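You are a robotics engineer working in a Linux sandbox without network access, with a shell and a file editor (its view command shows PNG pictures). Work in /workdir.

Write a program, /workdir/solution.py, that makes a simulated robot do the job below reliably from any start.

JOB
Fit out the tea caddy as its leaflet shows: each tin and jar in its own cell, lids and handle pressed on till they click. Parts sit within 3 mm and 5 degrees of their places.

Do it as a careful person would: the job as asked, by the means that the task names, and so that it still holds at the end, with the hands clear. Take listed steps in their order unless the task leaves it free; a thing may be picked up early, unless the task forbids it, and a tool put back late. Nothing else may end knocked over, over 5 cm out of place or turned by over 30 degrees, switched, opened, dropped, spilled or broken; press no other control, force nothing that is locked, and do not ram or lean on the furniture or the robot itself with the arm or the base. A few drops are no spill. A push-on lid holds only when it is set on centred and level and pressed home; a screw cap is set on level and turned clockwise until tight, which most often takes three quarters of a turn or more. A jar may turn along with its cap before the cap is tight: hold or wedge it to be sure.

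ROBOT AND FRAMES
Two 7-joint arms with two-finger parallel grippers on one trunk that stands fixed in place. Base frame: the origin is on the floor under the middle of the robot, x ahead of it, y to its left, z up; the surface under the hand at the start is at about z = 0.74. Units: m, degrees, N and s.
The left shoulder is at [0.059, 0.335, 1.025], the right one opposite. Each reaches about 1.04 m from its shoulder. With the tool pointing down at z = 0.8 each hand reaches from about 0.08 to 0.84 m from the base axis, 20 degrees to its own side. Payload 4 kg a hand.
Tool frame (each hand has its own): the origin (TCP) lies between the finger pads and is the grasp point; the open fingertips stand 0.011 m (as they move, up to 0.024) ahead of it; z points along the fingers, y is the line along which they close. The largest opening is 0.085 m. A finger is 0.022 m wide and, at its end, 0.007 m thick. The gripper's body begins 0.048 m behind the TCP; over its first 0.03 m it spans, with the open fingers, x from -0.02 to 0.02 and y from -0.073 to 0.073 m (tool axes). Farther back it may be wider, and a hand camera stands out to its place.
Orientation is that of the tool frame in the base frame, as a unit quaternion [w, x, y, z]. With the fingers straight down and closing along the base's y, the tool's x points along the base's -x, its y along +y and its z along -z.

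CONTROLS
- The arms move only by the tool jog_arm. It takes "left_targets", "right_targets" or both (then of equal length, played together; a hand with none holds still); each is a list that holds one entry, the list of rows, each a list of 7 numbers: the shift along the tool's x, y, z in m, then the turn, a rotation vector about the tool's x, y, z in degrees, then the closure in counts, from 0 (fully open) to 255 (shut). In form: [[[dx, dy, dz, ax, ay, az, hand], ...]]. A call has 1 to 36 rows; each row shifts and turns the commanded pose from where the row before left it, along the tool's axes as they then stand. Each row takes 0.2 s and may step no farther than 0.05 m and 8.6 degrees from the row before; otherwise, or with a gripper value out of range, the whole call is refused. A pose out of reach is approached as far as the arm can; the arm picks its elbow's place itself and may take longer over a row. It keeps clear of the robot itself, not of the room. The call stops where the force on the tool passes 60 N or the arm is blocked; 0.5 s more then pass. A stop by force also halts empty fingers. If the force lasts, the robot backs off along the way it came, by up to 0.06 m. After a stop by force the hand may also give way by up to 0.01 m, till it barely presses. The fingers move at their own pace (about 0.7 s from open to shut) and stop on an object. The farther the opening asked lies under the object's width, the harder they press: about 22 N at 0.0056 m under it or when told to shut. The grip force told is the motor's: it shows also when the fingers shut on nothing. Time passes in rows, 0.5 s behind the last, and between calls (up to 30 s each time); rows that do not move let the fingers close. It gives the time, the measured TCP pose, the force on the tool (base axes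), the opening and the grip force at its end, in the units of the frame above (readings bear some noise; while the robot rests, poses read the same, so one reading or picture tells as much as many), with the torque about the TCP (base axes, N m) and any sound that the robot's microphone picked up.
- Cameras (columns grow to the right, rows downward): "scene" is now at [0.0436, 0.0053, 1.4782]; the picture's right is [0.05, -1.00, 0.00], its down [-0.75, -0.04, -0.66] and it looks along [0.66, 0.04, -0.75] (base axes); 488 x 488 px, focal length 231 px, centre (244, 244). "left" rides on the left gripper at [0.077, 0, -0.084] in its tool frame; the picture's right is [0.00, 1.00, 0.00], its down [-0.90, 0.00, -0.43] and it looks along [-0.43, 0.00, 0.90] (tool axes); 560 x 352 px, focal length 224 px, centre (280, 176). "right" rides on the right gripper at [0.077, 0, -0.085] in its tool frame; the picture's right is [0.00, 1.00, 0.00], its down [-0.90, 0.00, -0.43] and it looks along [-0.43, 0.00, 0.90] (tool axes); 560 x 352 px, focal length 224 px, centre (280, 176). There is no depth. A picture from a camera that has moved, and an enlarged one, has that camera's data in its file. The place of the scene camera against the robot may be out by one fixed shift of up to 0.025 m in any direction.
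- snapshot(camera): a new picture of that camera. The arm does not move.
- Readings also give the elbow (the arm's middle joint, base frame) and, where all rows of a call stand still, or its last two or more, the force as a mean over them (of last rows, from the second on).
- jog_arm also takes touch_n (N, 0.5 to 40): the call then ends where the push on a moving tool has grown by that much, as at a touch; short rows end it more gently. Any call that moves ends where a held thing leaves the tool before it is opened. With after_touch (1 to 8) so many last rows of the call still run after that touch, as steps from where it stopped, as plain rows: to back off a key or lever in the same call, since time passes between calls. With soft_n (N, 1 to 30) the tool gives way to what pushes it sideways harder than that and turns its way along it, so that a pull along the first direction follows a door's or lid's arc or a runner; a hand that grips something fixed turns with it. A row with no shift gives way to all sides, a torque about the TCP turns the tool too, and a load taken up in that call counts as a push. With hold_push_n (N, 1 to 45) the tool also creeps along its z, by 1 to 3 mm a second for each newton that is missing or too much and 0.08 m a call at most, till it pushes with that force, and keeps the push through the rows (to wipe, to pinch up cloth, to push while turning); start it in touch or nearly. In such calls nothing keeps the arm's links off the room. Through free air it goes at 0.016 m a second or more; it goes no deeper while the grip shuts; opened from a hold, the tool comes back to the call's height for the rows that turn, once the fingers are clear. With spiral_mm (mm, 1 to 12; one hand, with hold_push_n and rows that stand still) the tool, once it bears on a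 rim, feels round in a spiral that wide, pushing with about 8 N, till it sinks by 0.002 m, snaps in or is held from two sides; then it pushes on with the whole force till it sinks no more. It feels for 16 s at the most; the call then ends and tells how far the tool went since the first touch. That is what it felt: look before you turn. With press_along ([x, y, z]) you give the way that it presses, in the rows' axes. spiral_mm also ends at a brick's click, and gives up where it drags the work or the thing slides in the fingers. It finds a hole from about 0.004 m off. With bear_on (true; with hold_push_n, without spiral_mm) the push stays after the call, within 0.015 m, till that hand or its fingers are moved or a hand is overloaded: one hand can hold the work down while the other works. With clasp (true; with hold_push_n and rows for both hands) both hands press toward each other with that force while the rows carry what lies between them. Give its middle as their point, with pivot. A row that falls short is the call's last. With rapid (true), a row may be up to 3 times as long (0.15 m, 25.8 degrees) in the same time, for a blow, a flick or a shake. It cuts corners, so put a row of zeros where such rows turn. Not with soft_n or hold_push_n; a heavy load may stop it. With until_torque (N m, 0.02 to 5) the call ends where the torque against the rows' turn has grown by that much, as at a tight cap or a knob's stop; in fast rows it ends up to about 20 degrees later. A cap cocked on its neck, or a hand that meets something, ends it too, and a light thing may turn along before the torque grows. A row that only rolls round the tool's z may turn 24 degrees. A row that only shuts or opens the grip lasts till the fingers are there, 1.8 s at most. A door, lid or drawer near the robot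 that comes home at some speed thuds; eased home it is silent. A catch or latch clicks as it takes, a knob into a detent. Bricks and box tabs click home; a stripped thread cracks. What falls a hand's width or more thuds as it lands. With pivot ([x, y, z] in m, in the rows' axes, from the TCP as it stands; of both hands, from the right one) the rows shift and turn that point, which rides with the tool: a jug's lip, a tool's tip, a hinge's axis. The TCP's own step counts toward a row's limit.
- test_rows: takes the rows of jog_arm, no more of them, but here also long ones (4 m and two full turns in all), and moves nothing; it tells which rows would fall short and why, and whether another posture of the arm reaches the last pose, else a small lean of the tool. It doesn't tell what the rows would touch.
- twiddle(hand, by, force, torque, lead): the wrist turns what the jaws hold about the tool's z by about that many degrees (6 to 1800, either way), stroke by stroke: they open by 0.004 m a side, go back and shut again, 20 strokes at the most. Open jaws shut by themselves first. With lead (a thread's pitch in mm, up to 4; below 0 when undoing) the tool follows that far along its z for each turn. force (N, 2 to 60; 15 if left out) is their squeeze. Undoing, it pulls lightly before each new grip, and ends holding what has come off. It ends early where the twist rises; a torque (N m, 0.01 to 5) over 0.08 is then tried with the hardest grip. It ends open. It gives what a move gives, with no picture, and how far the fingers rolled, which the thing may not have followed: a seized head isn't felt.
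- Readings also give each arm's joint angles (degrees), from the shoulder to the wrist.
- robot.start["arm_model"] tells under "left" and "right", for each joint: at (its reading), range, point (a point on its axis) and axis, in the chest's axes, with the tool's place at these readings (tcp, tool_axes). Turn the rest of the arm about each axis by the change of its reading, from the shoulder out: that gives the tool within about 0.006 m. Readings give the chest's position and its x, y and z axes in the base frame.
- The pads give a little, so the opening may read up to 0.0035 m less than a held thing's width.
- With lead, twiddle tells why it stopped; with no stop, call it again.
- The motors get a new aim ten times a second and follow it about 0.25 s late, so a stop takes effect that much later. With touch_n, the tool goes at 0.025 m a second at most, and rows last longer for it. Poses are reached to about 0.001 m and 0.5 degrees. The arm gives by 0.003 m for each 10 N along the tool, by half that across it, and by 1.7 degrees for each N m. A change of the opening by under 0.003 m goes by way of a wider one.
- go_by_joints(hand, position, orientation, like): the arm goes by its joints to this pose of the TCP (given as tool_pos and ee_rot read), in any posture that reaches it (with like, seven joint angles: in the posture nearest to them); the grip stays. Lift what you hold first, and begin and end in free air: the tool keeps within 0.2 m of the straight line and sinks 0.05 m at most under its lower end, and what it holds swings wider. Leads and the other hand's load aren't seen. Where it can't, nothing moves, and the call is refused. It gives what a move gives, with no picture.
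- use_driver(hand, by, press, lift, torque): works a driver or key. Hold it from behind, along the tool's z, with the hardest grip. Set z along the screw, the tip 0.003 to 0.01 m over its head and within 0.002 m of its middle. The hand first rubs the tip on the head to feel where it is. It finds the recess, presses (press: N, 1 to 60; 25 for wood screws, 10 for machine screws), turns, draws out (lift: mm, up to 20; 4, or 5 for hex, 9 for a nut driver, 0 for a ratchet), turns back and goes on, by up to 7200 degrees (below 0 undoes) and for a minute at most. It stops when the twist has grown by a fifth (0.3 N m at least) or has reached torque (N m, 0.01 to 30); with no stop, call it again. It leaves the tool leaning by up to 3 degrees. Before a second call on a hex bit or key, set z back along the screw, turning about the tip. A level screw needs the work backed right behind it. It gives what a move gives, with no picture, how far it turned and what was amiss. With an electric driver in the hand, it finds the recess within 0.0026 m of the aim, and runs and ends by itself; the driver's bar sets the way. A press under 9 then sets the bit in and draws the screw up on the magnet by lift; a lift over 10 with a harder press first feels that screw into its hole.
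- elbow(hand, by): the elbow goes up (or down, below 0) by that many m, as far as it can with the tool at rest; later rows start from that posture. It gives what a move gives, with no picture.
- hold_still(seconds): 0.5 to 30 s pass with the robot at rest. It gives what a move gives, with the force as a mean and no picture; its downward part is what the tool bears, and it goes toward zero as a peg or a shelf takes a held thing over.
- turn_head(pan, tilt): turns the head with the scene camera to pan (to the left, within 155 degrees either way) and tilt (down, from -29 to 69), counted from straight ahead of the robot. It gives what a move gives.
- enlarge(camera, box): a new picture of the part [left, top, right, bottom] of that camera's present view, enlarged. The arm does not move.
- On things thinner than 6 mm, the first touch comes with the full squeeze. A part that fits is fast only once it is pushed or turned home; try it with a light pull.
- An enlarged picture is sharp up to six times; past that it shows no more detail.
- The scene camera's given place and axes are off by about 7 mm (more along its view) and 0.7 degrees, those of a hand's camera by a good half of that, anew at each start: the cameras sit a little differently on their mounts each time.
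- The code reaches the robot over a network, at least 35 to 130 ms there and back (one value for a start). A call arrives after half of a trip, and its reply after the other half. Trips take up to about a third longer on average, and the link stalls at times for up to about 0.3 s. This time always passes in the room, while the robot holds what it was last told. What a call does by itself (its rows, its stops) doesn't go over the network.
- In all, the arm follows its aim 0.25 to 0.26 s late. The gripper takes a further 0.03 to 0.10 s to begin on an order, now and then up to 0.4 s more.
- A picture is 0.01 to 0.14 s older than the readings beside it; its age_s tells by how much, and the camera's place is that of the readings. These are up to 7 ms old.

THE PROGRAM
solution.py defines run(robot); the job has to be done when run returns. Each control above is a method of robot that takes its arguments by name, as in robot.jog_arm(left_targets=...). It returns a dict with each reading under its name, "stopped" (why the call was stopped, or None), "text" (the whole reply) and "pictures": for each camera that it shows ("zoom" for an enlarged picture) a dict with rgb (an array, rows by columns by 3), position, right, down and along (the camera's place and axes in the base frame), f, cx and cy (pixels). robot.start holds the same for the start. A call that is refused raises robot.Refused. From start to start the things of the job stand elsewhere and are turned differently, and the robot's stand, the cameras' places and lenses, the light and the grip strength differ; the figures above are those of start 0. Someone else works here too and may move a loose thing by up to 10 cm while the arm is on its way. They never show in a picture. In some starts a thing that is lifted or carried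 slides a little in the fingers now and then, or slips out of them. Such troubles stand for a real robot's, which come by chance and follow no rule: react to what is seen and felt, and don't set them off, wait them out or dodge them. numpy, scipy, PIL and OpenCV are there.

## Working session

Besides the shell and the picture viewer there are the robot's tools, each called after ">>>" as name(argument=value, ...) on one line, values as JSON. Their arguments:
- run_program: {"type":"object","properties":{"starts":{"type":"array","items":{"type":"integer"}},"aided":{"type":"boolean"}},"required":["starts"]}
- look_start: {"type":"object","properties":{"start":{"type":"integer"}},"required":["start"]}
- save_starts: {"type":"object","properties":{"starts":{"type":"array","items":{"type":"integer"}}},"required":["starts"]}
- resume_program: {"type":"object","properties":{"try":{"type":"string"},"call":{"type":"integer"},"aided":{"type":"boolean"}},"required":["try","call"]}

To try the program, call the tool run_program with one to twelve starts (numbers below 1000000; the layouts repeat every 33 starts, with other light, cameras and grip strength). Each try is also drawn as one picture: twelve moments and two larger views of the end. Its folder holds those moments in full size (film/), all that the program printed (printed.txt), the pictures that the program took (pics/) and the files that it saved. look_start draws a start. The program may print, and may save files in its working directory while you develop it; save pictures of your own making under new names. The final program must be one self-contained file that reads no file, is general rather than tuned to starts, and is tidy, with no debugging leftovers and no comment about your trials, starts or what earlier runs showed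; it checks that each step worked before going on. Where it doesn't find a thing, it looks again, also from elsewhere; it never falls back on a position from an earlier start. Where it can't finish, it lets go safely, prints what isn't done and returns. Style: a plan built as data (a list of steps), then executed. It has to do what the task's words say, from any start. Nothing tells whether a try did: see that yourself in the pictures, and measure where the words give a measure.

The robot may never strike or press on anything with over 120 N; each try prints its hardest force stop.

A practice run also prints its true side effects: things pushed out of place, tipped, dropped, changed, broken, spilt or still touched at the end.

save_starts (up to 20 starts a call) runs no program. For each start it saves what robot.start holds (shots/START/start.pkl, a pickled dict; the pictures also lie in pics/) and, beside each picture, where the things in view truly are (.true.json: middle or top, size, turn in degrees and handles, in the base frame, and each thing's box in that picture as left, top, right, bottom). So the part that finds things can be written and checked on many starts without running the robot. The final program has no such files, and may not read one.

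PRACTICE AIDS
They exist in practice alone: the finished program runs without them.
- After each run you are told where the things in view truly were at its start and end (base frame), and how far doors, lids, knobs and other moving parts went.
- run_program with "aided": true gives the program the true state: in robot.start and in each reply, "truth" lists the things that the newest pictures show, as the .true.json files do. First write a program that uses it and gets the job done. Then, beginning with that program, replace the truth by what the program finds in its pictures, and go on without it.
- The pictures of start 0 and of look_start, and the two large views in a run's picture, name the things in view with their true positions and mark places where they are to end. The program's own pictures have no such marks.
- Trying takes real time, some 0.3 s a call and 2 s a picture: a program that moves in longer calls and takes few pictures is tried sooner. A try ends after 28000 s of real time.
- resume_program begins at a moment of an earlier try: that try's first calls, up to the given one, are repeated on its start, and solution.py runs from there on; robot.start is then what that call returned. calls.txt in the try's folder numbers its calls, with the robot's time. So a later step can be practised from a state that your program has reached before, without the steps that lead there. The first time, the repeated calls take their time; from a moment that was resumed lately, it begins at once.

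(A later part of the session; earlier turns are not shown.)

```bash
cd /workdir; cat src/30_vision.py
```

```text
# ---------------------------------------------------------------- seeing
# Things are found by sweeping their outline over a picture and measured by fitting their edges to it.

DIRECTIONS = 8          # edge directions told apart in a sweep
WEAK_EDGE = 0.035       # relative change of colour per pixel that just counts as an edge
FINE = (0.003, 0.002, 0.001, 0.0007)                # how far edges are looked for, round by round
COARSE = (0.006, 0.004) + FINE
STANDING = (0.01, 0.01, 1e-5, 1e-3, 1e-3, 3)        # doubts about a thing that stands on a known level
UNSURE = (0.01, 0.01, 0.005, 1, 1, 3)
KNOWN, FREE = (1e-5,) * 6, (0.01, 0.01, 0.01, 10, 10, 10)


def shot_frame(shot):
    axes = np.stack([shot["right"], shot["down"], shot["along"]], 1)
    return pose(shot["position"], Rotation.from_matrix(axes).as_matrix())


class Camera:
    """A camera on its carrier. Its true frame is the given one @ correction; `doubt` bounds that."""

    def __init__(self, name, shot, carrier, doubt):
        self.name, self.doubt, self.correction, self.white = name, doubt, pose(), np.full(3, 160.0)
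        self.mount, self.focal = inv(carrier) @ shot_frame(shot), shot["f"]
        self.size = np.array(np.shape(shot["rgb"])[1::-1])

    def box_round(self, points, margin):
        """The part of the view that holds the points, given in the carrier's frame; None for all of it."""
        local = apply(inv(self.mount @ self.correction), points).reshape(-1, 3)
        scale = self.focal / np.maximum(local[:, 2:], 0.02)
        low, high = (np.clip(pick((local[:, :2] + side * margin) * scale, 0) + self.size / 2, 0, self.size)
                     for pick, side in ((np.min, -1), (np.max, 1)))
        half = self.size / 2 * max(*(high - low) / self.size, 1 / 6)
        centre = np.clip((low + high) / 2, half, self.size - half)
        return np.rint([*centre - half, *centre + half]).astype(int).tolist() if half[0] < 0.45 * self.size[0] else None


class Picture:
    def __init__(self, shot, camera, arms):
        self.rgb = np.asarray(shot["rgb"], np.float32)
        self.given, self.camera = shot_frame(shot), camera
        self.arms = arms.only(arms.distances([shot["position"]])[:, 0] > 0.015)
        self.focal, self.centre = shot["f"], np.array([shot["cx"], shot["cy"]]) - 0.5
        self.size = np.array(self.rgb.shape[1::-1])
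        self.smooth = cv2.GaussianBlur(self.rgb, (0, 0), 0.7)
        self.maps, self.heed = {}, 1.0

    @property
    def frame(self):
        return self.given @ self.camera.correction

    @property
    def eye(self):
        return self.frame[:3, 3]

    def project(self, points):
        local = apply(inv(self.frame), points)
        return local[..., :2] / np.maximum(local[..., 2:], 1e-3) * self.focal + self.centre

    def pixels_per_m(self, points):
        return self.focal / np.maximum(apply(inv(self.frame), points)[..., 2], 0.02)

    def inside(self, pixels, border=3):
        return np.all((pixels >= border) & (pixels < self.size - 1 - border), -1)

    def shows(self, points, others=Solids(), own=Solids()):
        """Which of the points, which lie on `own`, are in sight and clear of the outline of all else."""
        seen = self.inside(self.project(points))
        for solids, grow in ((own, -0.0002), (self.arms + others, 0.0015)):
            seen[seen] = ~solids.hide(self.eye, points[seen], grow)
        return seen

    def colours(self, pixels):
        at = np.float32(pixels).reshape(len(pixels), -1, 2)
        found = cv2.remap(self.smooth, at, None, cv2.INTER_LINEAR, borderMode=cv2.BORDER_REPLICATE)
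        return found.reshape(*pixels.shape[:-1], 3)

    def since(self, before):
        """A copy in which a sweep heeds only what has changed since that picture from the same place."""
        earlier = before.colours((np.indices(self.size).T - self.centre) * before.focal / self.focal + before.centre)
        nearest = np.clip(self.smooth, cv2.erode(earlier, None), cv2.dilate(earlier, None))
        change = norm(self.smooth - nearest, axis=2) / (earlier.mean(2) + 30)
        news = copy.copy(self)
        news.maps, news.heed = {}, np.clip(cv2.dilate(change, np.ones((5, 5))) / 0.06 - 1, 0, 1)
        return news

    def edge_maps(self, slack):
        """For each direction, from 0 to 255, how clear an edge lies within `slack` pixels."""
        if slack not in self.maps:
            level = cv2.GaussianBlur(self.rgb.mean(2), (0, 0), 2) + 30
            across, down = (cv2.Sobel(self.smooth, cv2.CV_32F, *order, scale=0.25) for order in ((1, 0), (0, 1)))
            xx, yy, xy = ((a * b).mean(2) for a, b in ((across, across), (down, down), (across, down)))
            clear = self.heed * np.clip(np.sqrt(xx + yy) / level / WEAK_EDGE - 0.5, 0, 2) / 2
            normal = np.arctan2(2 * xy, xx - yy) / 2
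            disc = cv2.getStructuringElement(cv2.MORPH_ELLIPSE, (2 * slack + 1,) * 2)
            maps = (np.uint8(255 * clear * np.cos(normal - k * np.pi / DIRECTIONS) ** 12) for k in range(DIRECTIONS))
            self.maps[slack] = np.stack([cv2.GaussianBlur(cv2.dilate(m, disc), (0, 0), 0.3 + slack / 2) for m in maps])
        return self.maps[slack]

    def nearest_edges(self, pixels, normals, reach):
        """How far along its normal each pixel lies from the likeliest edge within reach, or nan."""
        steps = np.arange(-np.ceil(reach) - 2, np.ceil(reach) + 2.1, 0.5)
        line = pixels[:, None] + steps[:, None] * normals[:, None]
        beside = normals[:, None, ::-1] * [1.2, -1.2]
        profile = sum(self.colours(line + k * beside) for k in (-1, 0, 1)) / 3
        change = norm(profile[:, 4:] - profile[:, :-4], axis=2) / np.sqrt(3)
        clear = (change / ((profile[:, 4:] + profile[:, :-4]).mean(2) / 2 + 30))[:, 1:-1]
        before, here, after, steps = change[:, :-2], change[:, 1:-1], change[:, 2:], steps[3:-3]
        peaks = (here >= before) & (here > after) & (clear > WEAK_EDGE)
        worth = peaks * np.sqrt(np.minimum(clear, 0.3)) * np.exp(-1.5 * (steps / reach) ** 2)
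        best = np.arange(len(pixels)), worth.argmax(1)
        fraction = (after - before)[best] / np.maximum(2 * here - before - after, 1e-6)[best] / 4
        return np.where(worth[best] > 0, steps[best[1]] + fraction, np.nan)


def matched_edges(thing, picture, reach, others):
    """The thing's edge points in sight, their normals in the picture and the pixels they are seen at."""
    frame = thing.frame
    points, tangents = thing.kind.edges(apply(inv(frame), picture.eye))
    seen = picture.shows(apply(frame, points), others, thing.solids)
    points, tangents = points[seen], tangents[seen]
    if not len(points):
        return points, np.zeros((0, 2)), np.zeros((0, 2)), np.zeros(0)
    pixels = picture.project(apply(frame, points))
    normals = unit(picture.project(apply(frame, points + 1e-4 * tangents)) - pixels)[:, ::-1] * [1, -1]
    scale = np.median(picture.pixels_per_m(apply(frame, points)))
    offsets = picture.nearest_edges(pixels, normals, max(1.5, reach * scale))
    return points, normals, pixels + offsets[:, None] * normals, offsets


def edge_hits(thing, pictures, others):
    """For each of the thing's edge points in sight, whether it lies on an edge in the pictures."""
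    hits = []
    for picture in pictures:
        offsets = matched_edges(thing, picture, 0.001, others)[3]
        hits.extend(np.abs(offsets) < 0.7 + 0.0003 * picture.pixels_per_m(thing.middle))
    return hits


def support(thing, pictures, others=Solids()):
    hits = edge_hits(thing, pictures, others)
    return sum(hits) / max(len(hits), 40)


def evidence(thing, pictures, others):
    """Hits less misses. Of two poses that both fit, this favours the one that explains more."""
    return sum(1 if hit else -1 for hit in edge_hits(thing, pictures, others))


def fit(things, pictures, doubt, reaches=FINE, others=Solids(), axes=np.eye(3), cameras=(), guides=None):
    """Moves the things, and corrects the cameras, till the edges match.

    `doubt` tells how far a thing may be off along (m) and about (degrees) the given axes.
    `guides` tells for the first round where each picture, taken by itself, shows the thing.
    """
    owners = list(things) + list(cameras)
    doubts = np.array([doubt] * len(things) + [camera.doubt for camera in cameras], float)
    doubts[:, 3:] = np.radians(doubts[:, 3:])
    stiffness, total = 1 / doubts.ravel() ** 2, np.zeros(doubts.size)
    for reach in reaches:
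        pairings = []
        for (index, thing), picture in itertools.product(enumerate(things), pictures):
            rest = others + join(other.solids for other in things if other is not thing)
            if not guides or picture in guides:
                subject = (guides[picture], picture, 0.001) if guides else (thing, picture, reach)
                points, normals, pixels, offsets = matched_edges(*subject, rest)
                found = np.isfinite(offsets)
                pairings.append((index, picture, points[found], normals[found], pixels[found]))
        guides = None
        for _ in range(4):
            matrix, vector = np.diag(stiffness), -stiffness * total
            for index, picture, points, normals, pixels in pairings:
                thing, view = things[index], picture.frame
                points = apply(thing.frame, points)
                local = apply(inv(view), points)
                scale = picture.focal / local[:, 2]
                miss = ((pixels - picture.project(points)) * normals).sum(1)
                slope = np.column_stack([normals, -(normals * local[:, :2]).sum(1) / local[:, 2]]) * scale[:, None]
                push = slope @ view[:3, :3].T
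                rows = np.zeros((len(points), len(owners), 6))
                rows[:, index] = np.hstack([push @ axes, np.cross(points - thing.middle, push) @ axes])
                for number, camera in enumerate(cameras, len(things)):
                    if camera is picture.camera:
                        rows[:, number] = -np.hstack([slope, np.cross(local, slope)])
                rows = rows.reshape(len(points), doubts.size)
                noise = 0.6 + 0.0002 * scale
                weight = 1 / noise ** 2 / (1 + (miss / np.maximum(0.4, reach * scale / 3)) ** 2) ** 2
                matrix += rows.T @ (rows * weight[:, None])
                vector += rows.T @ (weight * miss)
            change = np.linalg.solve(matrix, vector)
            total += change
            for owner, step in zip(owners, change.reshape(-1, 6)):
                if isinstance(owner, Camera):
                    owner.correction = owner.correction @ pose(step[:3], turn(*np.degrees(step[3:])))
                else:
                    about = pose(owner.middle, axes)
                    owner.frame = about @ pose(step[:3], turn(*np.degrees(step[3:]))) @ inv(about) @ owner.frame


def sweep(sights, shifts, spacing):
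    """How well edges, given as (picture, points, directions), match at each of the shifts, from 0 to 1."""
    total, count = np.zeros((2, len(shifts)))
    for picture, points, tangents in sights:
        back = inv(picture.frame)
        inside = picture.inside(picture.project(points.mean(0) + shifts), -60)
        if not inside.any():
            continue
        scale = np.median(picture.pixels_per_m(points.mean(0) + shifts[inside]))
        maps = picture.edge_maps(int(np.clip(round(0.4 * spacing * scale), 0, 8)))
        moves = np.float32(shifts[inside] @ back[:3, :3].T).T[:, None]
        place, along = (np.float32(local).T[:, :, None] for local in (apply(back, points), tangents @ back[:3, :3].T))
        depth = np.maximum(moves[2] + place[2], 1e-3)
        x, y = (moves[0] + place[0]) / depth, (moves[1] + place[1]) / depth
        normal = np.arctan2(along[0] - x * along[2], y * along[2] - along[1])
        column, row = (np.rint(v * picture.focal + c).astype(int) for v, c in zip((x, y), picture.centre.tolist()))
        seen = (column >= 0) & (column < picture.size[0]) & (row >= 0) & (row < picture.size[1])
        direction = np.rint(normal * (DIRECTIONS / np.pi)).astype(int) % DIRECTIONS
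        total[inside] += (maps[direction, row * seen, column * seen] * seen).sum(0) / 255
        count[inside] += seen.sum(0)
    return total / np.maximum(count, 0.8 * max((len(points) for _, points, _ in sights), default=1))


def sights_of(thing, pictures, others=None):
    """The thing's edges in each picture. Without `others`, only the thing itself hides any."""
    sights = []
    for picture in pictures:
        eye = apply(inv(thing.frame), picture.eye)
        points, tangents = thing.kind.edges(eye)
        seen = np.flatnonzero(~thing.kind.solids.hide(eye, points, -0.0002))
        if others is not None:
            seen = seen[picture.shows(apply(thing.frame, points[seen]), others)]
        seen = seen[::len(seen) // 120 + 1]
        if len(seen) > 5:
            sights.append((picture, apply(thing.frame, points[seen]), tangents[seen] @ thing.frame[:3, :3].T))
    return sights


def exposure(thing, pictures, others):
    """How much of the thing the best picture shows, as a share of its broadside. Seen edge-on, it would fit any line."""
    areas = [cv2.contourArea(cv2.convexHull(np.float32(picture.project(points)))) / picture.pixels_per_m(thing.middle) ** 2
             for picture, points, _ in sights_of(thing, pictures, others)]
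    return max(areas, default=0) / (thing.kind.height * np.ptp(thing.kind.solids.wire[:, 0]))


def grid(low, high, spacing):
    steps = [np.arange(a, b + 1e-9, spacing) for a, b in zip(low, high)]
    return np.stack(np.meshgrid(*steps, indexing="ij"), -1).reshape(-1, len(steps))


def matches(kind, pictures, low, high, floor, yaws, spacing, stance=pose()):
    """The frames, between two corners and in that stance on the floor, where the kind's edges match; the best first."""
    block = grid((-15.5, -15.5, 0), (15.5, 15.5, 0), 1) * spacing
    first, last = np.add(low[:2], 15 * spacing), np.add(high[:2], 16 * spacing)
    places, scores = [], []
    for centre in grid((*first, floor), (*last, floor), 32 * spacing):
        near = [picture for picture in pictures if picture.inside(picture.project(centre + block[::11])).any()]
        places.append(centre + block)
        scores.append([sweep(sights_of(Thing("", kind, upright(centre, yaw) @ stance), near), block, spacing) for yaw in yaws])
    places, scores = np.vstack(places), np.hstack(scores)
    yaw_at, score = np.asarray(yaws)[scores.argmax(0)], scores.max(0)
    places, yaw_at, score = (values[score > 0.25] for values in (places, yaw_at, score))
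    while score.any():
        best = score.argmax()
        yield upright(places[best], yaw_at[best]) @ stance
        score[norm(places - places[best], axis=1) < 0.015] = 0


def nudge(thing, pictures, moves, spacing, others=Solids()):
    """Gives the thing that one of the moves, each a shift after a turn about its middle, that matches best."""
    shifts, turns = moves
    start, middle, best = thing.frame, thing.middle, -1.0
    sights = sights_of(thing, pictures, others)
    for rotation in turns:
        turned = [(picture, (points - middle) @ rotation.T + middle, tangents @ rotation.T) for picture, points, tangents in sights]
        score = sweep(turned, shifts, spacing) - 0.5 * norm(shifts, axis=1) - 0.001 * norm(turn_vector(rotation))
        if score.max() > best:
            best = score.max()
            thing.frame = pose(middle + shifts[score.argmax()], rotation) @ pose(-middle) @ start


def rock(thing, pictures, height, others):
    """Swings the thing about the line along it at that height, to where it matches best."""
    def worth(angle):
        return sweep(sights_of(swung[angle], pictures, others), slides(0.002, 0.002)[0], 0.002).max() - 0.003 * abs(angle)

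    swung = {angle: replace(thing, frame=thing.frame @ pose(UP * height, turn(x=angle)) @ pose(-UP * height)) for angle in range(-18, 19)}
    thing.frame = swung[max(swung, key=worth)].frame


def slides(reach, spacing, yaws=(0,)):
    """Moves on the level, for a nudge."""
    return grid((-reach, -reach, 0), (reach, reach, 0), spacing), [turn(z=yaw) for yaw in yaws]


def fit_freely(thing, pictures, others):
    """Fits a thing that may lie on or lean against something, from coarse to fine."""
    for spacing, angle in ((0.005, 9), (0.005, 9), (0.003, 5), (0.002, 3)):
        turns = [turn(*vector) for vector in grid((-angle,) * 3, (angle,) * 3, angle)]
        nudge(thing, pictures, (grid((-3,) * 3, (3,) * 3, 1) * spacing, turns), spacing, others)
    fit([thing], pictures, FREE, COARSE, others)


def calibrate(camera, thing, pictures, doubt):
    """Corrects the camera so that all its pictures agree on the thing. Gives their support."""
    guides = {}
    for picture in pictures:
        ray, supports = unit(thing.middle - picture.eye) * camera.doubt[2], {}
        for depth in (0, -0.7, 0.7, -1.4, 1.4):
            guess = replace(thing, frame=shifted(thing.frame, ray * depth))
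            nudge(guess, [picture], slides(0.045, 0.005, range(-6, 7, 2)), 0.005)
            fit([guess], [picture], UNSURE, COARSE)
            supports[guess] = support(guess, [picture])
            if not 0 < supports[guess] < 0.9:
                break
        if max(supports.values()) > max(0.7, support(thing, [picture]) - 0.1):
            guides[picture] = max(supports, key=supports.get)
    fit([thing], pictures, doubt, (0.1,) + FINE, cameras=[camera], guides=guides)
    return support(thing, pictures)


def side_colours(thing, pictures, others):
    """The colours, as shares of white, on those sides of the thing that face the cameras."""
    found = [np.zeros((0, 3))]
    for picture in pictures:
        points = apply(thing.frame, thing.kind.skin(apply(inv(thing.frame), picture.eye)))
        points = points[picture.shows(points, others, thing.solids)]
        if len(points):
            found.append(picture.colours(picture.project(points)) / picture.camera.white)
    return np.vstack(found)


def colour_miss(seen, colour):
    """How far the bulk of the colours seen is from that one. Brightness counts less than hue."""
    if len(seen) < 8:
        return 0.1
    brighter = np.log((norm(seen, axis=1) + 0.02) / (norm(colour) + 0.02))
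    return np.percentile(np.hypot(norm(unit(seen + 0.02) - unit(np.add(colour, 0.02)), axis=1), 0.12 * brighter), 35)
```

```bash
cd /workdir; cat src/40_robot.py
```

```text
# ---------------------------------------------------------------- the robot

UPPER_ARM, FOREARM, WRIST = 0.4208, 0.3144, 0.3095
FULL_OPENING = 0.085
ROWS_PER_CALL = 36
SLACK = 4               # degrees by which a planned pose may be corrected past the limits it was planned in


class Trouble(Exception):
    """A step did not go as planned and has to be tried afresh."""


class NoWay(Trouble):
    """A move was not begun, as there is no way for it."""


def finger_tip(opening):
    """How far the fingertips stand ahead of the TCP."""
    return np.sqrt(0.057 ** 2 - (opening / 2 - 0.0055) ** 2) - 0.0324


@lru_cache(maxsize=None)
def gripper(opening):
    """The hand with its camera and wrist, in the tool frame."""
    half, tip = opening / 2, finger_tip(opening)

    def link(start, end, half_width, radius):
        along = np.subtract(end, start)
        solid = Solids.box((-half_width, -radius, -radius / 2), (half_width, radius, norm(along) + radius / 2))
        return solid.moved(pose((0, *start), turn(x=-np.degrees(np.arctan2(*along)))))

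    knuckle = (0.057 + 0.13 * half, -0.055 - 0.63 * half)
    finger = (Solids.box((-0.011, half, tip), (0.011, half + 0.007, tip - 0.0375))
              + Solids.box((-0.0075, half + 0.007, tip - 0.004), (0.0075, half + 0.014, tip - 0.04))
              + Solids.box((-0.0135, half + 0.004, tip - 0.037), (0.0135, half + 0.03, tip - 0.053))
              + link((half + 0.026, tip - 0.046), knuckle, 0.016, 0.007)
              + link(knuckle, (0.031, -0.085), 0.012, 0.007)
              + link((half + 0.007, tip - 0.04), (0.013, -0.077), 0.0195, 0.005))
    return (finger + finger.moved(upright((0, 0, 0), 180))
            + Solids.box((-0.02, -0.022, -0.048), (0.02, 0.022, -0.078))
            + Solids.box((-0.03, -0.042, -0.074), (0.03, 0.042, -0.098))
            + Solids.box((-0.058, -0.019, -0.078), (-0.03, 0.019, -0.116))
            + Solids.box((0.061, -0.013, -0.087), (0.097, 0.013, -0.11))
            + Solids.box((0.035, -0.045, -0.134), (0.082, 0.045, -0.163))
            + Solids.rod((0, 0, -0.09), (0, 0, -0.15), 0.038)
            + Solids.rod((0, 0, -0.15), (0, 0, -WRIST - 0.045), 0.046))


class Arm:
    def __init__(self, rig, side):
        self.rig, self.side = rig, side
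        self.sign = 1 if side == "left" else -1
        self.shoulder = np.add(rig.readings["chest position"], rig.readings["arm_model"][side]["point"][1])
        self.aim, self.closure = self.pose, 0
        self.camera = Camera(side, rig.readings["pictures"][side], self.pose, (0.005,) * 3 + (0.5,) * 3)
        self.held, self.hold, self.mishaps, self.way_out = None, None, 0, []
        self.rest = pose((0.45, 0.48 * self.sign, 1.07), tool_axes(60 * self.sign))

    def read(self, name):
        return self.rig.readings[f"{self.side}_{name}"]

    @property
    def other(self):
        return self.rig.left if self is self.rig.right else self.rig.right

    @property
    def pose(self):
        return pose(self.read("tool_pos"), Rotation.from_quat(np.roll(self.read("ee_rot"), -1)).as_matrix())

    @property
    def solids(self):
        wrist, elbow = apply(self.pose, -WRIST * UP), self.read("elbow")
        return (gripper(round(float(self.read("grip_width")), 3)).moved(self.pose)
                + Solids.rod(self.shoulder, elbow, 0.055) + Solids.rod(elbow, wrist, 0.055))

    @property
    def empty(self):
        return self.read("grip_width") < 0.6 * self.hold.width

    def hand(self):
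        """The gripper as it stands, with its load, in the tool frame."""
        fingers = gripper(round(float(self.read("grip_width")), 3))
        return fingers + self.held.kind.solids.moved(self.hold.frame) if self.held else fingers

    def joints(self, frame):
        """The joint angles for a pose with the elbow straight up, signed as for the right arm."""
        wrist = apply(frame, -WRIST * UP) - self.shoulder
        span = np.clip(norm(wrist), UPPER_ARM - FOREARM + 1e-6, UPPER_ARM + FOREARM - 1e-6)
        rise = np.degrees(np.arcsin(unit(wrist)[2]))
        at_shoulder, at_wrist = (np.degrees(np.arccos((span ** 2 + a ** 2 - b ** 2) / (2 * span * a)))
                                 for a, b in ((UPPER_ARM, FOREARM), (FOREARM, UPPER_ARM)))
        forearm = turn(z=bearing(wrist)) @ turn(y=90 - rise + at_wrist)
        hand = forearm.T @ frame[:3, :3]
        roll, bend = -bearing(hand[:, 2]), np.degrees(np.arccos(np.clip(hand[2, 2], -1, 1)))
        return np.array([bearing(wrist), 90 - rise - at_shoulder, 0, at_shoulder + at_wrist, roll, bend, bearing(hand[2])])

    def reaches(self, frame, slack=0):
        azimuth, _, _, elbow, roll, bend, twist = self.joints(frame)
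        return min(54 - abs(elbow - 76), 95 - abs(roll), 44 - abs(bend - 64), 145 - abs(twist),
                   55 - abs(azimuth * self.sign + 15)) > -slack

    def strain(self, frame):
        """A cost that grows toward the limits of reach."""
        _, _, _, elbow, roll, bend, twist = self.joints(frame)
        return (twist / 135) ** 4 + (roll / 90) ** 4 + ((bend - 64) / 42) ** 8 + ((elbow - 76) / 52) ** 8

    def drawn_in(self, frame, pull=0.0):
        """The pose drawn toward the shoulder by that much, or by the nearest length that leaves it in reach."""
        inward = unit((self.shoulder - frame[:3, 3]) * [1, 1, 0])
        frames = [shifted(frame, inward * (pull + more / 100)) for more in sorted(range(-20, 31), key=abs)]
        return next(filter(self.reaches, frames), frames[0])

    def eye(self, frame):
        return apply(frame, self.camera.mount[:3, 3])

    def viewpoint(self, target, twist, pitch, distance):
        """A pose from which the camera looks at the target."""
        axes = tool_axes(bearing(target - self.shoulder) + twist, pitch)
        return self.drawn_in(pose(target - axes @ apply(self.camera.mount, UP * distance), axes))

    def way_to(self, goal, step, start=None):
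        """Poses on the straight way from the present aim to the goal, turning the way the wrist allows."""
        start = self.aim if start is None else start
        (heading, tilt), (end_heading, end_tilt) = heading_and_swing(start), heading_and_swing(goal)
        sweep = wrap(end_heading - heading)
        here, there = self.joints(start), self.joints(goal)
        twist = -self.sign * self.read("joint angles")[6]
        winding = (there[0] + there[6]) - (here[0] + twist + wrap(here[6] - twist))
        sweep += 360 * np.round((winding - sweep) / 360)
        count = max(norm(goal[:3, 3] - start[:3, 3]) / step, (abs(sweep) + norm(end_tilt - tilt)) / 8)
        return [pose(start[:3, 3] + share * (goal - start)[:3, 3],
                     turn(*(tilt + share * (end_tilt - tilt))) @ tool_axes(heading + share * sweep))
                for share in np.linspace(0, 1, int(count) + 2)]

    def targets(self, way):
        steps = (inv(a) @ b for a, b in zip(way, way[1:]))
        rows = [[*step[:3, 3].tolist(), *turn_vector(step).tolist(), self.closure] for step in steps]
        return {f"{self.side}_targets": [rows]}

    def follow(self, way, **options):
        """Goes along the poses. Tells whether a touch ended the way, and keeps track of the commanded pose."""
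        for first in range(0, len(way) - 1, ROWS_PER_CALL):
            part = way[first:first + ROWS_PER_CALL + 1]
            reply = self.rig.call("jog_arm", **self.targets(part), **options)
            stop, self.aim = reply["stopped"] or "", self.pose
            if self.held and self.empty:
                raise Trouble(f"the {self.held.name} slipped out of the hand")
            if any("out of reach" in key for key in reply):
                raise Trouble(f"the {self.side} arm fell short")
            if "touch_n" in options and "row's line" in stop:
                start, along = part[0][:3, 3], unit((part[-1] - part[0])[:3, 3])
                self.aim = pose(start + along * ((self.pose[:3, 3] - start) @ along), part[-1][:3, :3])
                return True
            if stop:
                raise Trouble(f"the {self.side} arm was stopped: {stop}")
            if "hold_push_n" not in options:
                self.aim = part[-1]
        return False

    def move(self, goal, step=0.04):
        """A move through free air. What is left of the way shows how far the tracked aim is off."""
        self.follow(self.way_to(goal, step))
        self.aim = pose(goal[:3, 3] + 0.4 * (self.pose - goal)[:3, 3],
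                        turn(*0.4 * turn_vector(self.pose @ inv(goal))) @ goal[:3, :3])

    def leave(self):
        """Goes what is left of the way out, which is noted wherever the hand goes in among things."""
        while self.way_out:
            self.move(self.way_out[0], 0.008)
            self.way_out.pop(0)

    def feel(self, goal, force, step=0.004):
        return self.follow(self.way_to(goal, step), touch_n=force)

    def lower(self, height, force):
        return self.feel(shifted(self.aim, UP * (height - self.aim[2, 3])), force, 0.002)

    def cross(self, goal):
        """A move of any length, by the joints where rows would run into a joint's limit."""
        way = self.way_to(goal, 0.045)
        rows = self.targets(way[:-1:len(way) // ROWS_PER_CALL + 1] + [goal])
        if len(way) > 5 and any("fall short" in key for key in self.rig.call("test_rows", **rows)):
            self.go_by_joints(goal)
        if not np.allclose(goal, self.aim, atol=0.002):
            self.move(goal, 0.045)

    def go_by_joints(self, goal):
        """A move that ends with the elbow straight up."""
        like = self.joints(goal) * np.where(np.arange(7) % 2, 1, -self.sign)
        self.rig.call("go_by_joints", hand=self.side, position=goal[:3, 3].tolist(), like=like.tolist(),
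                      orientation=np.roll(Rotation.from_matrix(goal[:3, :3]).as_quat(), 1).tolist())
        self.aim = self.pose

    def rummage(self, radius):
        """Bears down lightly and circles outward, so that the held thing drops into its opening."""
        spiral = [turn(z=51 * k) @ (radius * (0.3 + 0.7 * k / 23), 0, 0) for k in range(24)]
        way = [self.aim] + [shifted(self.aim, shift) for shift in spiral] + [self.aim]
        self.follow(way, hold_push_n=2, press_along=(-self.aim[2, :3]).tolist())

    def grip(self, opening):
        self.closure = int(np.interp(opening, [0, 0.0185, 0.049, 0.0686, FULL_OPENING], [255, 200, 110, 50, 0]))
        self.follow([self.aim, self.aim])


class Rig:
    """The robot with its latest readings."""

    def __init__(self, robot):
        self.robot, self.readings, self.sounds = robot, dict(robot.start), []
        self.arms = self.left, self.right = Arm(self, "left"), Arm(self, "right")
        self.head = Camera("scene", self.readings["pictures"]["scene"], pose(), (0.02,) * 3 + (0.8,) * 3)

    def call(self, control, **arguments):
        try:
            reply = getattr(self.robot, control)(**arguments)
        except self.robot.Refused as refusal:
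            raise NoWay(f"{control} was refused: {refusal}")
        self.readings.update(reply)
        if reply.get("heard"):
            self.sounds.append(str(reply["heard"]))
        for arm in self.arms:
            if arm.held:
                arm.held.frame = arm.pose @ arm.hold.frame
        return reply

    def turn_head(self, pan, tilt):
        self.call("turn_head", pan=pan, tilt=tilt)
        self.head.mount = shot_frame(self.call("snapshot", camera="scene")["pictures"]["scene"])

    def clicks(self):
        return sum(sound.count("snap") + sound.count("click") for sound in self.sounds)

    def look(self, arm, points, margin=0.01):
        """A picture by that arm's camera, or by the head's, enlarged to the points."""
        camera, carrier = (arm.camera, arm.pose) if arm else (self.head, pose())
        box = camera.box_round(apply(inv(carrier), points), margin)
        reply = self.call("enlarge", camera=camera.name, box=box) if box else self.call("snapshot", camera=camera.name)
        return Picture(*reply["pictures"].values(), camera, join(arm.solids for arm in self.arms))
```

```bash
cd /workdir; cat src/50_world.py
```

```text
# ---------------------------------------------------------------- the world

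CADDY_VIEWS = [(-110, -10, 0.31, 0.05), (-40, 15, 0.36, -0.1), (35, 0, 0.24, 0.08), (115, -10, 0.33, -0.06)]
SEARCH_SPOTS = [(0.5, 0.3), (0.8, 0.33), (0.72, 0.05), (0.52, 0.05)]
SEARCH_VIEWS = [[(-60, 10, 0.33), (-20, 35, 0.33), (20, 30, 0.33), (60, 10, 0.33)],
                [(70, 0, 0.28), (40, 25, 0.28), (-40, 25, 0.28), (-70, 0, 0.28)]]
HEAD_TURNS = [(10, 44), (-4, 54), (3, 49)]
CLOSE_VIEWS = [(-75, -10, 0.27), (0, 15, 0.27), (75, -10, 0.27), (-40, 20, 0.33), (40, 20, 0.33), (0, 40, 0.36)]


def best_fitting(name, kind, frames, pictures, count):
    """Of the first frames, the one where that kind fits the pictures best, or None where none fits."""
    guesses = [Thing(name, kind, frame) for frame in itertools.islice(frames, count)]
    for guess in guesses:
        nudge(guess, pictures, slides(0.009, 0.003, (-2, 0, 2)), 0.003)
        fit([guess], pictures, STANDING)
    supports = [support(guess, pictures) for guess in guesses]
    return guesses[np.argmax(supports)] if max(supports, default=0) > 0.45 else None


def ratings_of(thing, pictures, others):
    """For each name that a thing of its kind may have, how well its shape and colour in the pictures suit it."""
    shape, seen = support(thing, pictures, others), side_colours(thing, pictures, others)
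    if thing.flat:
        return {thing.name: shape - 3 * max(0, colour_miss(seen, FLAT_COLOURS[thing.kind]) - 0.07)}
    return {name: shape + 0.06 - 1.3 * colour_miss(seen, colour)
            for name, (kind, colour) in COLOURS.items() if kind.bands == thing.kind.bands}


def resembles(thing, pictures, others):
    """Whether close pictures show the thing's shape and colour at its place."""
    colour, allowed = (FLAT_COLOURS[thing.kind], 0.08) if thing.flat else (COLOURS[thing.name][1], 0.14)
    return (exposure(thing, pictures, others) > 0.4 and support(thing, pictures, others) > 0.6
            and colour_miss(side_colours(thing, pictures, others), colour) < allowed)


def tray_colours(frame, pictures, others=Solids()):
    points = apply(frame, grid((-0.1, -0.12, TRAY_FLOOR), (0.1, 0.12, TRAY_FLOOR), 0.01))
    return np.vstack([picture.colours(picture.project(points))[picture.shows(points, others)] for picture in pictures])


def pale(colours):
    return colours[:, 2] > 0.66 * colours[:, 0]


class World:
    """Where everything is, as far as the robot has seen it."""

    def __init__(self, rig):
        self.rig, self.first_scene, self.head_turns = rig, None, itertools.cycle(HEAD_TURNS)
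        self.caddy, self.rack, self.leaflet, self.trays, self.fence = None, None, None, [], Solids()
        self.loose, self.seated, self.lost = [], [], []
        self.finds = []     # a place where something keeps being found and lost again is trusted less each time

    def solids(self, *but):
        things = [self.caddy, self.rack, self.leaflet, *self.trays, *self.loose, *self.seated, *(arm.held for arm in self.rig.arms)]
        return join([self.fence] + [thing.solids for thing in things if thing and thing not in but])

    def ground(self):
        table = Solids.box((0.15, -1, TABLE - 0.1), (1.3, 1, TABLE)).only([0])
        return join([table, CADDY_BOTTOM.moved(self.caddy.frame)] + [TRAY_BOTTOM.moved(tray.frame) for tray in self.trays])

    def immovables(self):
        return self.solids(*self.loose) + self.ground()

    def table_corners(self, margin=0.0):
        """The table's corners, near right and far left, drawn in by the margin. The leaflet stands at the middle of its back."""
        back, middle = self.leaflet.frame[:2, 3]
        return np.array([back - 0.72, middle - 0.6]) + margin, np.array([back + 0.08, middle + 0.6]) - margin

    def floor(self, point):
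        ground = self.ground()
        under = ground.distances([(*point[:2], TABLE + 0.001)])[:, 0] < 0
        return ground.bounds()[1][under, 2].max(initial=TABLE)

    def in_rack(self, thing):
        return thing in self.loose and any(kind is thing.kind and np.allclose(self.rack.frame @ place, thing.frame, atol=1e-4)
                                           for _, kind, place in RACK_PLACES)

    def shift(self, thing, frame):
        """Moves a thing together with those that go with it."""
        group = [thing]
        if thing is self.caddy:
            group += self.seated
        elif (thing is self.rack or self.in_rack(thing)) and lean(frame) < 0.5:
            tray = min(self.trays, key=lambda tray: norm(tray.middle - self.rack.middle))
            group = [self.rack, tray, *filter(self.in_rack, self.loose)]
        change = frame @ inv(thing.frame)
        for part in group:
            part.frame = change @ part.frame

    def lose(self, thing):
        self.loose.remove(thing)
        self.lost.append(thing)

    def regain(self, thing, frame):
        thing.frame = frame
        self.lost.remove(thing)
        self.loose.append(thing)
        self.finds.append(thing.middle)

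    # ---- going about

    def travel(self, arm, goal):
        """Takes the hand and its load up, across over everything, and down to the goal."""
        arm.leave()
        room, hand = self.solids(arm.held) + arm.other.solids, arm.hand()
        gap = min(hand.moved(end).gap(room, 0.025) for end in (arm.aim, goal))
        wide = gap - 0.2 * abs(gap) - 0.0003
        lowest = TABLE + TIN.height + 0.02 - min(hand.moved(pose(rotation=end[:3, :3])).wire[:, 2].min() for end in (arm.aim, goal))
        if norm((goal - arm.aim)[:2, 3]) < 0.06:
            lowest = TABLE
        for margin, rise, pull in itertools.product((wide, min(wide, 0.0005)), (0, 0.03, 0.06, 0.1, 0.15, 0.2), (0, 0.08, 0.16)):
            level = max(lowest, min(arm.aim[2, 3], goal[2, 3]) + rise, max(arm.aim[2, 3], goal[2, 3]) - 0.15 * (rise == 0))
            up, over = (arm.drawn_in(shifted(end, UP * max(0, level - end[2, 3])), pull) if pull or level > end[2, 3] else end
                        for end in (arm.aim, goal))
            way = arm.way_to(up, 0.03) + arm.way_to(over, 0.03, up) + list(spread(over, goal, 0.03))
            if all(hand.moved(frame).gap(room, margin) >= margin for frame in way):
                for stop in (up, over, goal):
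                    arm.cross(stop)
                return
        raise NoWay(f"no free way for the {arm.side} hand")

    def travel_to_any(self, arm, goals, margin):
        """Takes the hand to the first of the goals that is free and has a way to it. Tells whether there is one."""
        room = self.solids(arm.held) + arm.other.solids
        for goal in goals:
            if arm.reaches(goal) and arm.hand().moved(goal).gap(room, margin) >= margin:
                with suppress(NoWay):
                    self.travel(arm, goal)
                    return True
        return False

    def park(self, *arms):
        """Takes the hands to their places of rest, where an upper arm that has come to lean backward is set right."""
        for arm in arms or self.rig.arms:
            if norm(arm.aim[:3, 3] - arm.rest[:3, 3]) > 0.02:
                self.travel(arm, arm.rest)
                if arm.read("joint angles")[1] < 0:
                    with suppress(NoWay):
                        arm.go_by_joints(arm.rest)

    def overview(self):
        """The table in six enlarged pictures by the head's camera."""
        self.park()
        return [self.rig.look(None, [*grid((x - 0.17, y - 0.2, TABLE), (x + 0.17, y + 0.2, TABLE), 0.1), (x + 0.17, y, z)], 0.02)
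                for x, z in ((0.44, 0.85), (0.78, 1.02)) for y in (-0.36, 0.04, 0.44)]

    def view(self, arm, target, twist, pitch, distance, points, margin):
        """A picture of the target by that hand, as a list that is empty where the view is not to be had."""
        there = self.travel_to_any(arm, [arm.viewpoint(target, twist, pitch, distance)], 0.03)
        return [self.rig.look(arm, points, margin)] if there else []

    def view_caddy(self, arm, choice):
        """A picture of the caddy across one of its corners, the easiest for that hand first."""
        target = self.caddy.middle + UP * 0.04
        straight, now = bearing(target - arm.shoulder), heading_and_swing(arm.aim)[0]
        twists = wrap(bearing(self.caddy.frame[:, 0]) + np.arange(45, 360, 90) - straight)
        twists = sorted(twists[np.abs(twists) < 125], key=lambda twist: abs(twist - wrap(now - straight)))
        return self.view(arm, target, twists[choice], -5, 0.32, [*self.caddy.solids.wire, target + UP * 0.1], 0.02)

    def view_across(self, arm):
        """A picture that shows the thing in that hand from its side, by the head or by the other hand."""
        thing, other = arm.held, arm.other
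        screens = self.solids(thing) + arm.solids

        def worth(eye):
            facing = abs(unit(eye - thing.middle) @ arm.pose[:3, 1])
            return facing * np.mean(~screens.hide(eye, thing.solids.wire))

        if worth(self.rig.head.mount[:3, 3]) > 0.27:
            other = None
        elif norm(other.eye(other.aim) - thing.middle) > 0.42 or worth(other.eye(other.aim)) < 0.27:
            frames = [other.viewpoint(thing.middle, twist, pitch, 0.33) for twist in range(-120, 121, 30) for pitch in (-30, -15)]
            frames.sort(key=lambda frame: 0.1 * other.strain(frame) - worth(other.eye(frame)))
            if not self.travel_to_any(other, frames, 0.05):
                return []
        if norm(thing.middle - self.caddy.middle) > 0.2:
            return [self.rig.look(other, thing.solids.wire, 0.02)]
        return [self.aligned(self.rig.look(other, (thing.solids + self.caddy.solids).wire, 0.02))]

    def aligned(self, picture):
        """The picture, with its camera's place made to agree with where the caddy is known to be."""
        known = self.caddy.frame
        if self.measure(self.caddy, [picture]):
            picture.given = known @ inv(self.caddy.frame) @ picture.given
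            self.shift(self.caddy, known)
        return picture

    # ---- the first survey

    def survey(self):
        """Corrects the cameras on the caddy, and finds everything."""
        if self.caddy:
            self.rig.turn_head(*next(self.head_turns))
        self.loose, scene = [], self.overview()
        self.find_caddy(scene)
        self.find_fixtures(scene)
        seen = {arm: self.calibrate_hand(arm) for arm in (self.rig.right, self.rig.left)}
        if calibrate(self.rig.head, self.caddy, scene, KNOWN) < 0.7:
            raise Trouble("the head's camera does not show the caddy where the hand's does")
        self.find_fixtures(scene)
        self.find_front(scene + seen[self.rig.left] + seen[self.rig.right])
        for pictures in (scene, *seen.values()):
            self.balance_white(pictures)
        self.lost = [Thing(name, kind, None) for name, (kind, _) in COLOURS.items() for _ in range(4 if kind is LID else 1)]
        self.first_scene = scene
        self.search(scene)

    def find_caddy(self, scene):
        """Looks for the caddy with the head's camera, then with each hand's, and corrects the head's camera on it."""
        middle = np.array([0.52, 0.07, TABLE])
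        for arm in (None, *self.rig.arms):
            pictures = self.view(arm, middle, 0, 10, 0.42, [middle], 1) if arm else scene
            self.park()
            for frame in itertools.islice(matches(CADDY, pictures, (0.3, -0.3), (0.8, 0.45), TABLE, range(0, 180, 4), 0.008), 3):
                self.caddy, self.rig.head.correction = Thing("caddy", CADDY, frame), pose()
                if calibrate(self.rig.head, self.caddy, scene, STANDING) > 0.7:
                    return
        raise Trouble("the caddy is not in sight")

    def calibrate_hand(self, arm):
        pictures, middle = [], self.caddy.middle
        for twist, pitch, distance, aside in CADDY_VIEWS:
            target = middle + turn(z=bearing(middle - arm.shoulder) + twist) @ (0, aside, 0)
            pictures += self.view(arm, target, twist, pitch, distance, self.caddy.solids.wire, 0.04)
        self.park(arm)
        if len(pictures) < 3 or calibrate(arm.camera, self.caddy, pictures, STANDING) < 0.6:
            raise Trouble(f"the {arm.side} hand's pictures do not agree on the caddy")
        return pictures

    def find_fixtures(self, scene):
        """The leaflet, the trays, and the rack in which the handle and the dividers stand."""
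        frames = matches(LEAFLET, scene, (0.75, -0.3), (1.05, 0.5), TABLE, (-2, 0, 2), 0.005)
        self.leaflet = leaflet = best_fitting("leaflet", LEAFLET, frames, scene, 6)
        frames = matches(TRAY, scene, (0.35, -0.5), (0.85, 0.7), TABLE, range(-6, 7, 3), 0.008)
        frames = [frame for frame in itertools.islice(frames, 80) if pale(tray_colours(frame, scene)).mean() > 0.5]
        self.trays = [best_fitting("tray", TRAY, (frame for frame in frames if side * (frame[1, 3] - leaflet.middle[1]) > 0), scene, 10)
                      for side in (-1, 1) if leaflet]
        if not leaflet or not all(self.trays):
            raise Trouble("the leaflet or a tray is not in sight")
        frames = [next(matches(HANDLE, scene, tray.middle - 0.16, tray.middle + 0.16, TABLE + TRAY_FLOOR, (87, 90, 93), 0.004),
                       tray.frame) for tray in self.trays]
        handle = best_fitting("handle", HANDLE, frames, scene, 2)
        if not handle:
            raise Trouble("the handle is not in sight")
        self.rack = Thing("rack", RACK, handle.frame)
        self.loose = [Thing(name, kind, handle.frame @ place) for name, kind, place in RACK_PLACES]
        self.fence_in()

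    def fence_in(self):
        """Marks off the wall behind the leaflet, the screen that hangs on it, and the wall on the left."""
        back, middle = self.leaflet.frame[:2, 3]
        left = max(tray.middle[1] for tray in self.trays) + TRAY_HALF[1] + 0.1
        self.fence = (Solids.box((back + 0.065, -1, TABLE), (back + 0.2, 1, 1.6))
                      + Solids.box((back + 0.01, -1, TABLE + 0.298), (back + 0.2, middle - 0.28, 1.6))
                      + Solids.box((0, left, TABLE), (back + 0.2, left + 0.1, 1.6))).only([0, 1, 2])

    def find_front(self, pictures):
        """Turns the caddy's frame so that the side with the brass plate is its front."""
        plate = grid((-0.04, -0.0653, 0.014), (0.04, -0.0653, 0.03), 0.004)
        beside = plate * (0.5, 1, 1) + np.sign(plate + 1e-4) * (0.065, 0, 0)
        frames, shines = [self.caddy.frame @ upright((0, 0, 0), yaw) for yaw in (0, 180)], []
        for frame in frames:
            shine, weight = 0.03 * 0.33, 0.03
            for picture in pictures:
                facing = unit(picture.eye - apply(frame, plate.mean(0))) @ -frame[:3, 1]
                patches = [points[picture.shows(points, own=self.caddy.solids)] for points in (apply(frame, plate), apply(frame, beside))]
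                if facing > 0.12 and min(map(len, patches)) > len(plate) / 2:
                    on, off = (np.median(picture.colours(picture.project(points))[:, 1]) + 5 for points in patches)
                    shine, weight = shine + facing ** 2 * np.log(on / off), weight + facing ** 2
            shines.append(shine / weight)
        if abs(shines[0] - shines[1]) < 0.12:
            raise Trouble("the caddy's front could not be told from its back")
        self.caddy.frame = frames[np.argmax(shines)]

    def balance_white(self, pictures):
        seen = np.vstack([tray_colours(tray.frame, pictures, self.solids()) for tray in self.trays])
        pictures[0].camera.white = np.median(seen[pale(seen)], 0) if pale(seen).sum() > 30 else self.rig.head.white

    # ---- finding

    def search(self, scene=None):
        """Finds what is lost: with the head's camera, then with the hands' from other sides."""
        if not scene:
            scene = self.overview()
            self.review(scene)
        for _ in range(2):
            self.detect(scene, 0.64)
        for arm in self.rig.arms:
            if self.lost and not arm.held:
                arm.grip(FULL_OPENING)
        news = [picture.since(before) for picture, before in zip(scene, self.first_scene)]
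        self.detect_fallen(news, 0.15, also_below=True)
        self.detect_fallen(news, 0.5)
        self.detect_fallen(scene, 0.15)
        for views, arm in itertools.product(SEARCH_VIEWS, (self.rig.right, self.rig.left)):
            if self.lost:
                self.park()
                spots = [np.array([x, y * arm.sign, TABLE + 0.03]) for x, y in SEARCH_SPOTS]
                pictures = [picture for spot, view in zip(spots, views) for picture in self.view(arm, spot, *view, [spot], 1)]
                self.detect(pictures, 0.56)
                self.detect_fallen(pictures, 0.35)

    def review(self, scene):
        """Follows the caddy and the rack to where they are now, and checks on all loose things."""
        if not self.measure(self.caddy, scene) and not self.follow(self.caddy, CADDY, scene):
            raise Trouble("the caddy is not in sight")
        self.check(self.loose, scene)
        if any(thing.kind is HANDLE for thing in self.lost):
            self.follow(self.rack, HANDLE, scene)

    def follow(self, thing, kind, scene):
        """Moves the thing to where, some way off, the pictures show that kind. Tells whether they do."""
        place, yaws = thing.frame[:3, 3], bearing(thing.frame[:, 0]) + np.arange(-60, 61, 3)
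        found = best_fitting("", kind, matches(kind, scene, place - 0.13, place + 0.13, place[2], yaws, 0.005), scene, 4)
        if found:
            self.shift(thing, found.frame)
        return bool(found)

    def detect(self, pictures, sure):
        """Looks in the pictures for the things that are lost, the tall ones first as they hide others."""
        for kinds in ((HANDLE,), DIVIDERS, (TIN, LIDDED_TIN, JAR), (LID,)):
            guesses = [guess for kind in kinds if any(thing.kind is kind for thing in self.lost)
                       for guess in itertools.islice(self.guesses(kind, pictures), 36)]
            ratings = {guess: self.rate(guess, pictures) for guess in guesses}
            while True:
                pairs = [(ratings[guess][thing.name], guess, thing) for guess in guesses for thing in self.lost
                         if thing.kind is guess.kind and self.suits(thing.name, ratings[guess])]
                rating, best, thing = max(pairs, key=lambda pair: pair[0], default=(0, None, None))
                if rating < sure:
                    break
                self.regain(thing, best.frame)
                ratings.update({guess: self.rate(guess, pictures) for guess in guesses if norm(guess.middle - best.middle) < 0.16})

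    def suits(self, name, ratings):
        """Whether that name is rated clearly over those of the other lost things, and not under any."""
        lost = [thing.name for thing in self.lost]
        return name in ratings and all(ratings[name] > rating + (0.04 if other in lost else -0.03)
                                       for other, rating in ratings.items() if other != name)

    def guesses(self, kind, pictures):
        """Free places in sight where a thing of that kind may stand."""
        others = self.solids()
        if not kind.bands:
            yield from (Thing(name, kind, self.rack.frame @ place) for name, its_kind, place in RACK_PLACES if its_kind is kind)
            return
        for frame in itertools.islice(matches(kind, pictures, *self.table_corners(), TABLE + 0.002, [0], 0.004), 200):
            guess = Thing("", kind, upright((*frame[:2, 3], self.floor(frame[:3, 3]))))
            if guess.solids.gap(others, 0.001) > -0.01 and sights_of(guess, pictures, others):
                nudge(guess, pictures, slides(0.01, 0.002), 0.002, others)
                yield guess

    def rate(self, guess, pictures):
        """Fits a thing on its level to the pictures. Tells for each name how well shape and colour suit it."""
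        others = self.solids()
        overlaps = not guess.flat and guess.solids.gap(others, 0.001) < -0.006
        if overlaps or any(norm(thing.middle - guess.middle) < 0.02 for thing in self.loose + self.seated):
            return {}
        fitted = replace(guess) if guess.flat else guess
        fit([fitted], pictures, STANDING, FINE[:3], others)
        distrust = 0.04 * sum(norm(place - guess.middle) < 0.01 for place in self.finds)
        return {name: rating - distrust for name, rating in ratings_of(fitted, pictures, others).items()}

    def detect_fallen(self, pictures, reach, also_below=False):
        """Looks for each lost thing, lying or standing on anything, around where it was last, and straight below there."""
        for thing in [thing for thing in self.lost if thing.frame is not None]:
            guesses = self.fallen_guesses(thing, pictures, reach)
            apart = [guess for k, guess in enumerate(guesses) if all(norm(guess.middle - other.middle) > 0.05 for other in guesses[:k])]
            below = [self.sunk(thing)] if also_below else []
            if found := next(filter(None, map(self.examine, apart[:1] + below + apart[1:3])), None):
                for pushed in [other for other in self.loose if other.solids.gap(found.solids, 0.001) < -0.004]:
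                    self.lose(pushed)
                self.regain(thing, found.frame)

    def fallen_guesses(self, thing, pictures, reach):
        """Where and how the thing may lie, within reach of where it was; the likeliest first."""
        kind, others, guesses, ratings = thing.kind, self.solids(), [], {}
        low, high = (np.clip(thing.middle[:2] + side * reach, *self.table_corners()) for side in (-1, 1))
        step = np.degrees(0.007 / norm(np.ptp(kind.solids.wire, axis=0) / 2))
        for rotation in FALLEN[kind] + (LEANING[kind] if thing.flat else [turn()]):
            yaws = [0] if abs(rotation[2, 2]) > 0.9 and not thing.flat else np.arange(0, 360, step)
            frames = matches(kind, pictures, low, high, TABLE + 0.01, yaws, 0.005, kind.resting(rotation))
            guesses += [self.bedded(replace(thing, frame=frame), pictures[0].eye) for frame in itertools.islice(frames, int(100 * reach) + 3)]
        for guess in guesses:
            nudge(guess, pictures, slides(0.012, 0.003, (-step, -step / 2, 0, step / 2, step)), 0.003, others)
            fit([guess], pictures, STANDING, FINE[:3], others)
            ratings[guess] = ratings_of(guess, pictures, others)[thing.name] * min(1, exposure(guess, pictures, others) / 0.45)
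        return sorted((guess for guess in guesses if ratings[guess] > 0.35), key=ratings.get, reverse=True)

    def sunk(self, thing):
        """The thing, let straight down till it meets something."""
        room, sunk = self.solids() + self.ground(), replace(thing)
        while sunk.solids.gap(room, 0.001) > 0:
            sunk.frame = shifted(sunk.frame, -0.002 * UP)
        return sunk

    def bedded(self, thing, eye):
        """The thing, moved along the line of sight to the lowest place where it lies free."""
        room, toward = self.immovables(), (eye - thing.middle) / (eye - thing.middle)[2]
        for rise in np.arange(-0.01, 0.1, 0.0025):
            raised = replace(thing, frame=shifted(thing.frame, toward * rise))
            if raised.solids.gap(room, 0.001) > -0.0015:
                return raised
        return thing

    def examine(self, guess):
        """Looks closely, from several sides, where a thing may have fallen. Gives it as it lies there, or None."""
        arm = min(self.rig.arms, key=lambda arm: norm(guess.middle - arm.shoulder))
        self.park(arm.other)
        views = (picture for view in CLOSE_VIEWS for picture in self.view(arm, guess.middle, *view, guess.solids.wire, 0.05))
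        pictures = list(itertools.islice(views, 3))
        return self.lying(guess, pictures) if len(pictures) > 1 else None

    def lying(self, guess, pictures):
        """The thing as it best fits the pictures near the guess, at rest on something, or None."""
        others, room, worth = self.solids(), self.immovables(), {}
        starts = [guess] + [start for picture in pictures for start in self.fallen_guesses(guess, [picture], 0.05)[:2]]
        for start in starts + [start.turned_over() for start in starts]:
            level, tilted = replace(start), replace(start)
            nudge(level, pictures, slides(0.021, 0.003, range(-8, 9, 2)), 0.003, others)
            fit([level], pictures, STANDING, others=others)
            fit_freely(tilted, pictures, others)
            for found, bonus in ((level, 4), (tilted, 0)):
                rests = found.solids.gap(room, 0.005) > -0.004 and found.solids.gap(room + others, 0.005) < 0.004
                if rests and resembles(found, pictures, others):
                    worth[found] = evidence(found, pictures, others) + bonus
        return max(worth, key=worth.get) if max(worth.values(), default=0) > 60 else None

    # ---- measuring

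    def measure(self, thing, pictures, doubt=STANDING, moves=None, axes=np.eye(3)):
        """Corrects the thing's place by the pictures. Tells whether it is near there, or None where they leave that open."""
        others, stayed, moved = self.solids(thing), replace(thing), replace(thing)
        if sum(len(points) for _, points, _ in sights_of(thing, pictures, others)) < 40:
            return None
        if thing.kind is HANDLE:
            rock(moved, pictures, 0.01 if thing in self.loose else HANDLE_BAR, others)
        nudge(moved, pictures, moves or slides(0.012, 0.002, range(-4, 5, 2) if thing.flat else [0]), 0.002, others)
        fit([moved], pictures, doubt, others=others, axes=axes)
        fit([stayed], pictures, np.multiply(doubt, 0.2), others=others, axes=axes)
        supports = [support(guess, pictures, others) for guess in (stayed, moved)]
        if max(supports) < 0.45:
            return False if max(supports) < 0.33 else None
        self.shift(thing, (moved if supports[1] > supports[0] + 0.04 else stayed).frame)
        return True

    def measure_hold(self, arm, pictures):
        """Corrects how the held thing sits between the pads, along which it may have slid."""
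        found = self.measure_in_plane(arm.held, pictures, arm.pose[:3, :3])
        arm.hold = replace(arm.hold, frame=inv(arm.pose) @ arm.held.frame)
        return found

    def measure_in_plane(self, thing, pictures, axes):
        """Measures a thing that is free only in the x-z plane of the axes."""
        moves = grid((-0.024, 0, -0.028), (0.024, 0, 0.028), 0.002) @ axes.T, [turn(*axes[:, 1] * a) for a in range(-24, 25, 2)]
        return self.measure(thing, pictures, (0.005, 0.002, 0.005, 5 if thing.kind is HANDLE else 1, 5, 1), moves, axes)

    def measure_across(self, thing, pictures):
        """Measures a divider only across its length, as its ends are easily mistaken for those of its slot."""
        axes = thing.frame[:3, :3]
        moves = grid((0, -0.012, 0), (0, 0.012, 0), 0.002) @ axes.T, [turn(z=yaw) for yaw in (-2, 0, 2)]
        return self.measure(thing, pictures, KNOWN[:1] + STANDING[1:], moves, axes)

    def check_caddy(self, pictures):
        if self.measure(self.caddy, pictures) is False:
            raise Trouble("the caddy is not where it was")

    def check(self, things, pictures):
        """Measures loose things. Gives those that now count as lost, and lids that are seen to lie the other way up."""
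        changed = []
        for thing in sorted(things, key=lambda thing: norm(thing.middle - pictures[0].eye)):
            slotted = thing.kind in DIVIDERS and self.in_rack(thing)
            if (self.measure_across if slotted else self.measure)(thing, pictures) is False:
                self.lose(thing)
                changed.append(thing)
            elif thing.kind is LID:
                as_known, other_way = (evidence(lid, pictures, self.solids(thing)) for lid in (thing, thing.turned_over()))
                if other_way > as_known + 14:
                    thing.frame = thing.turned_over().frame
                    changed.append(thing)
        return changed
```

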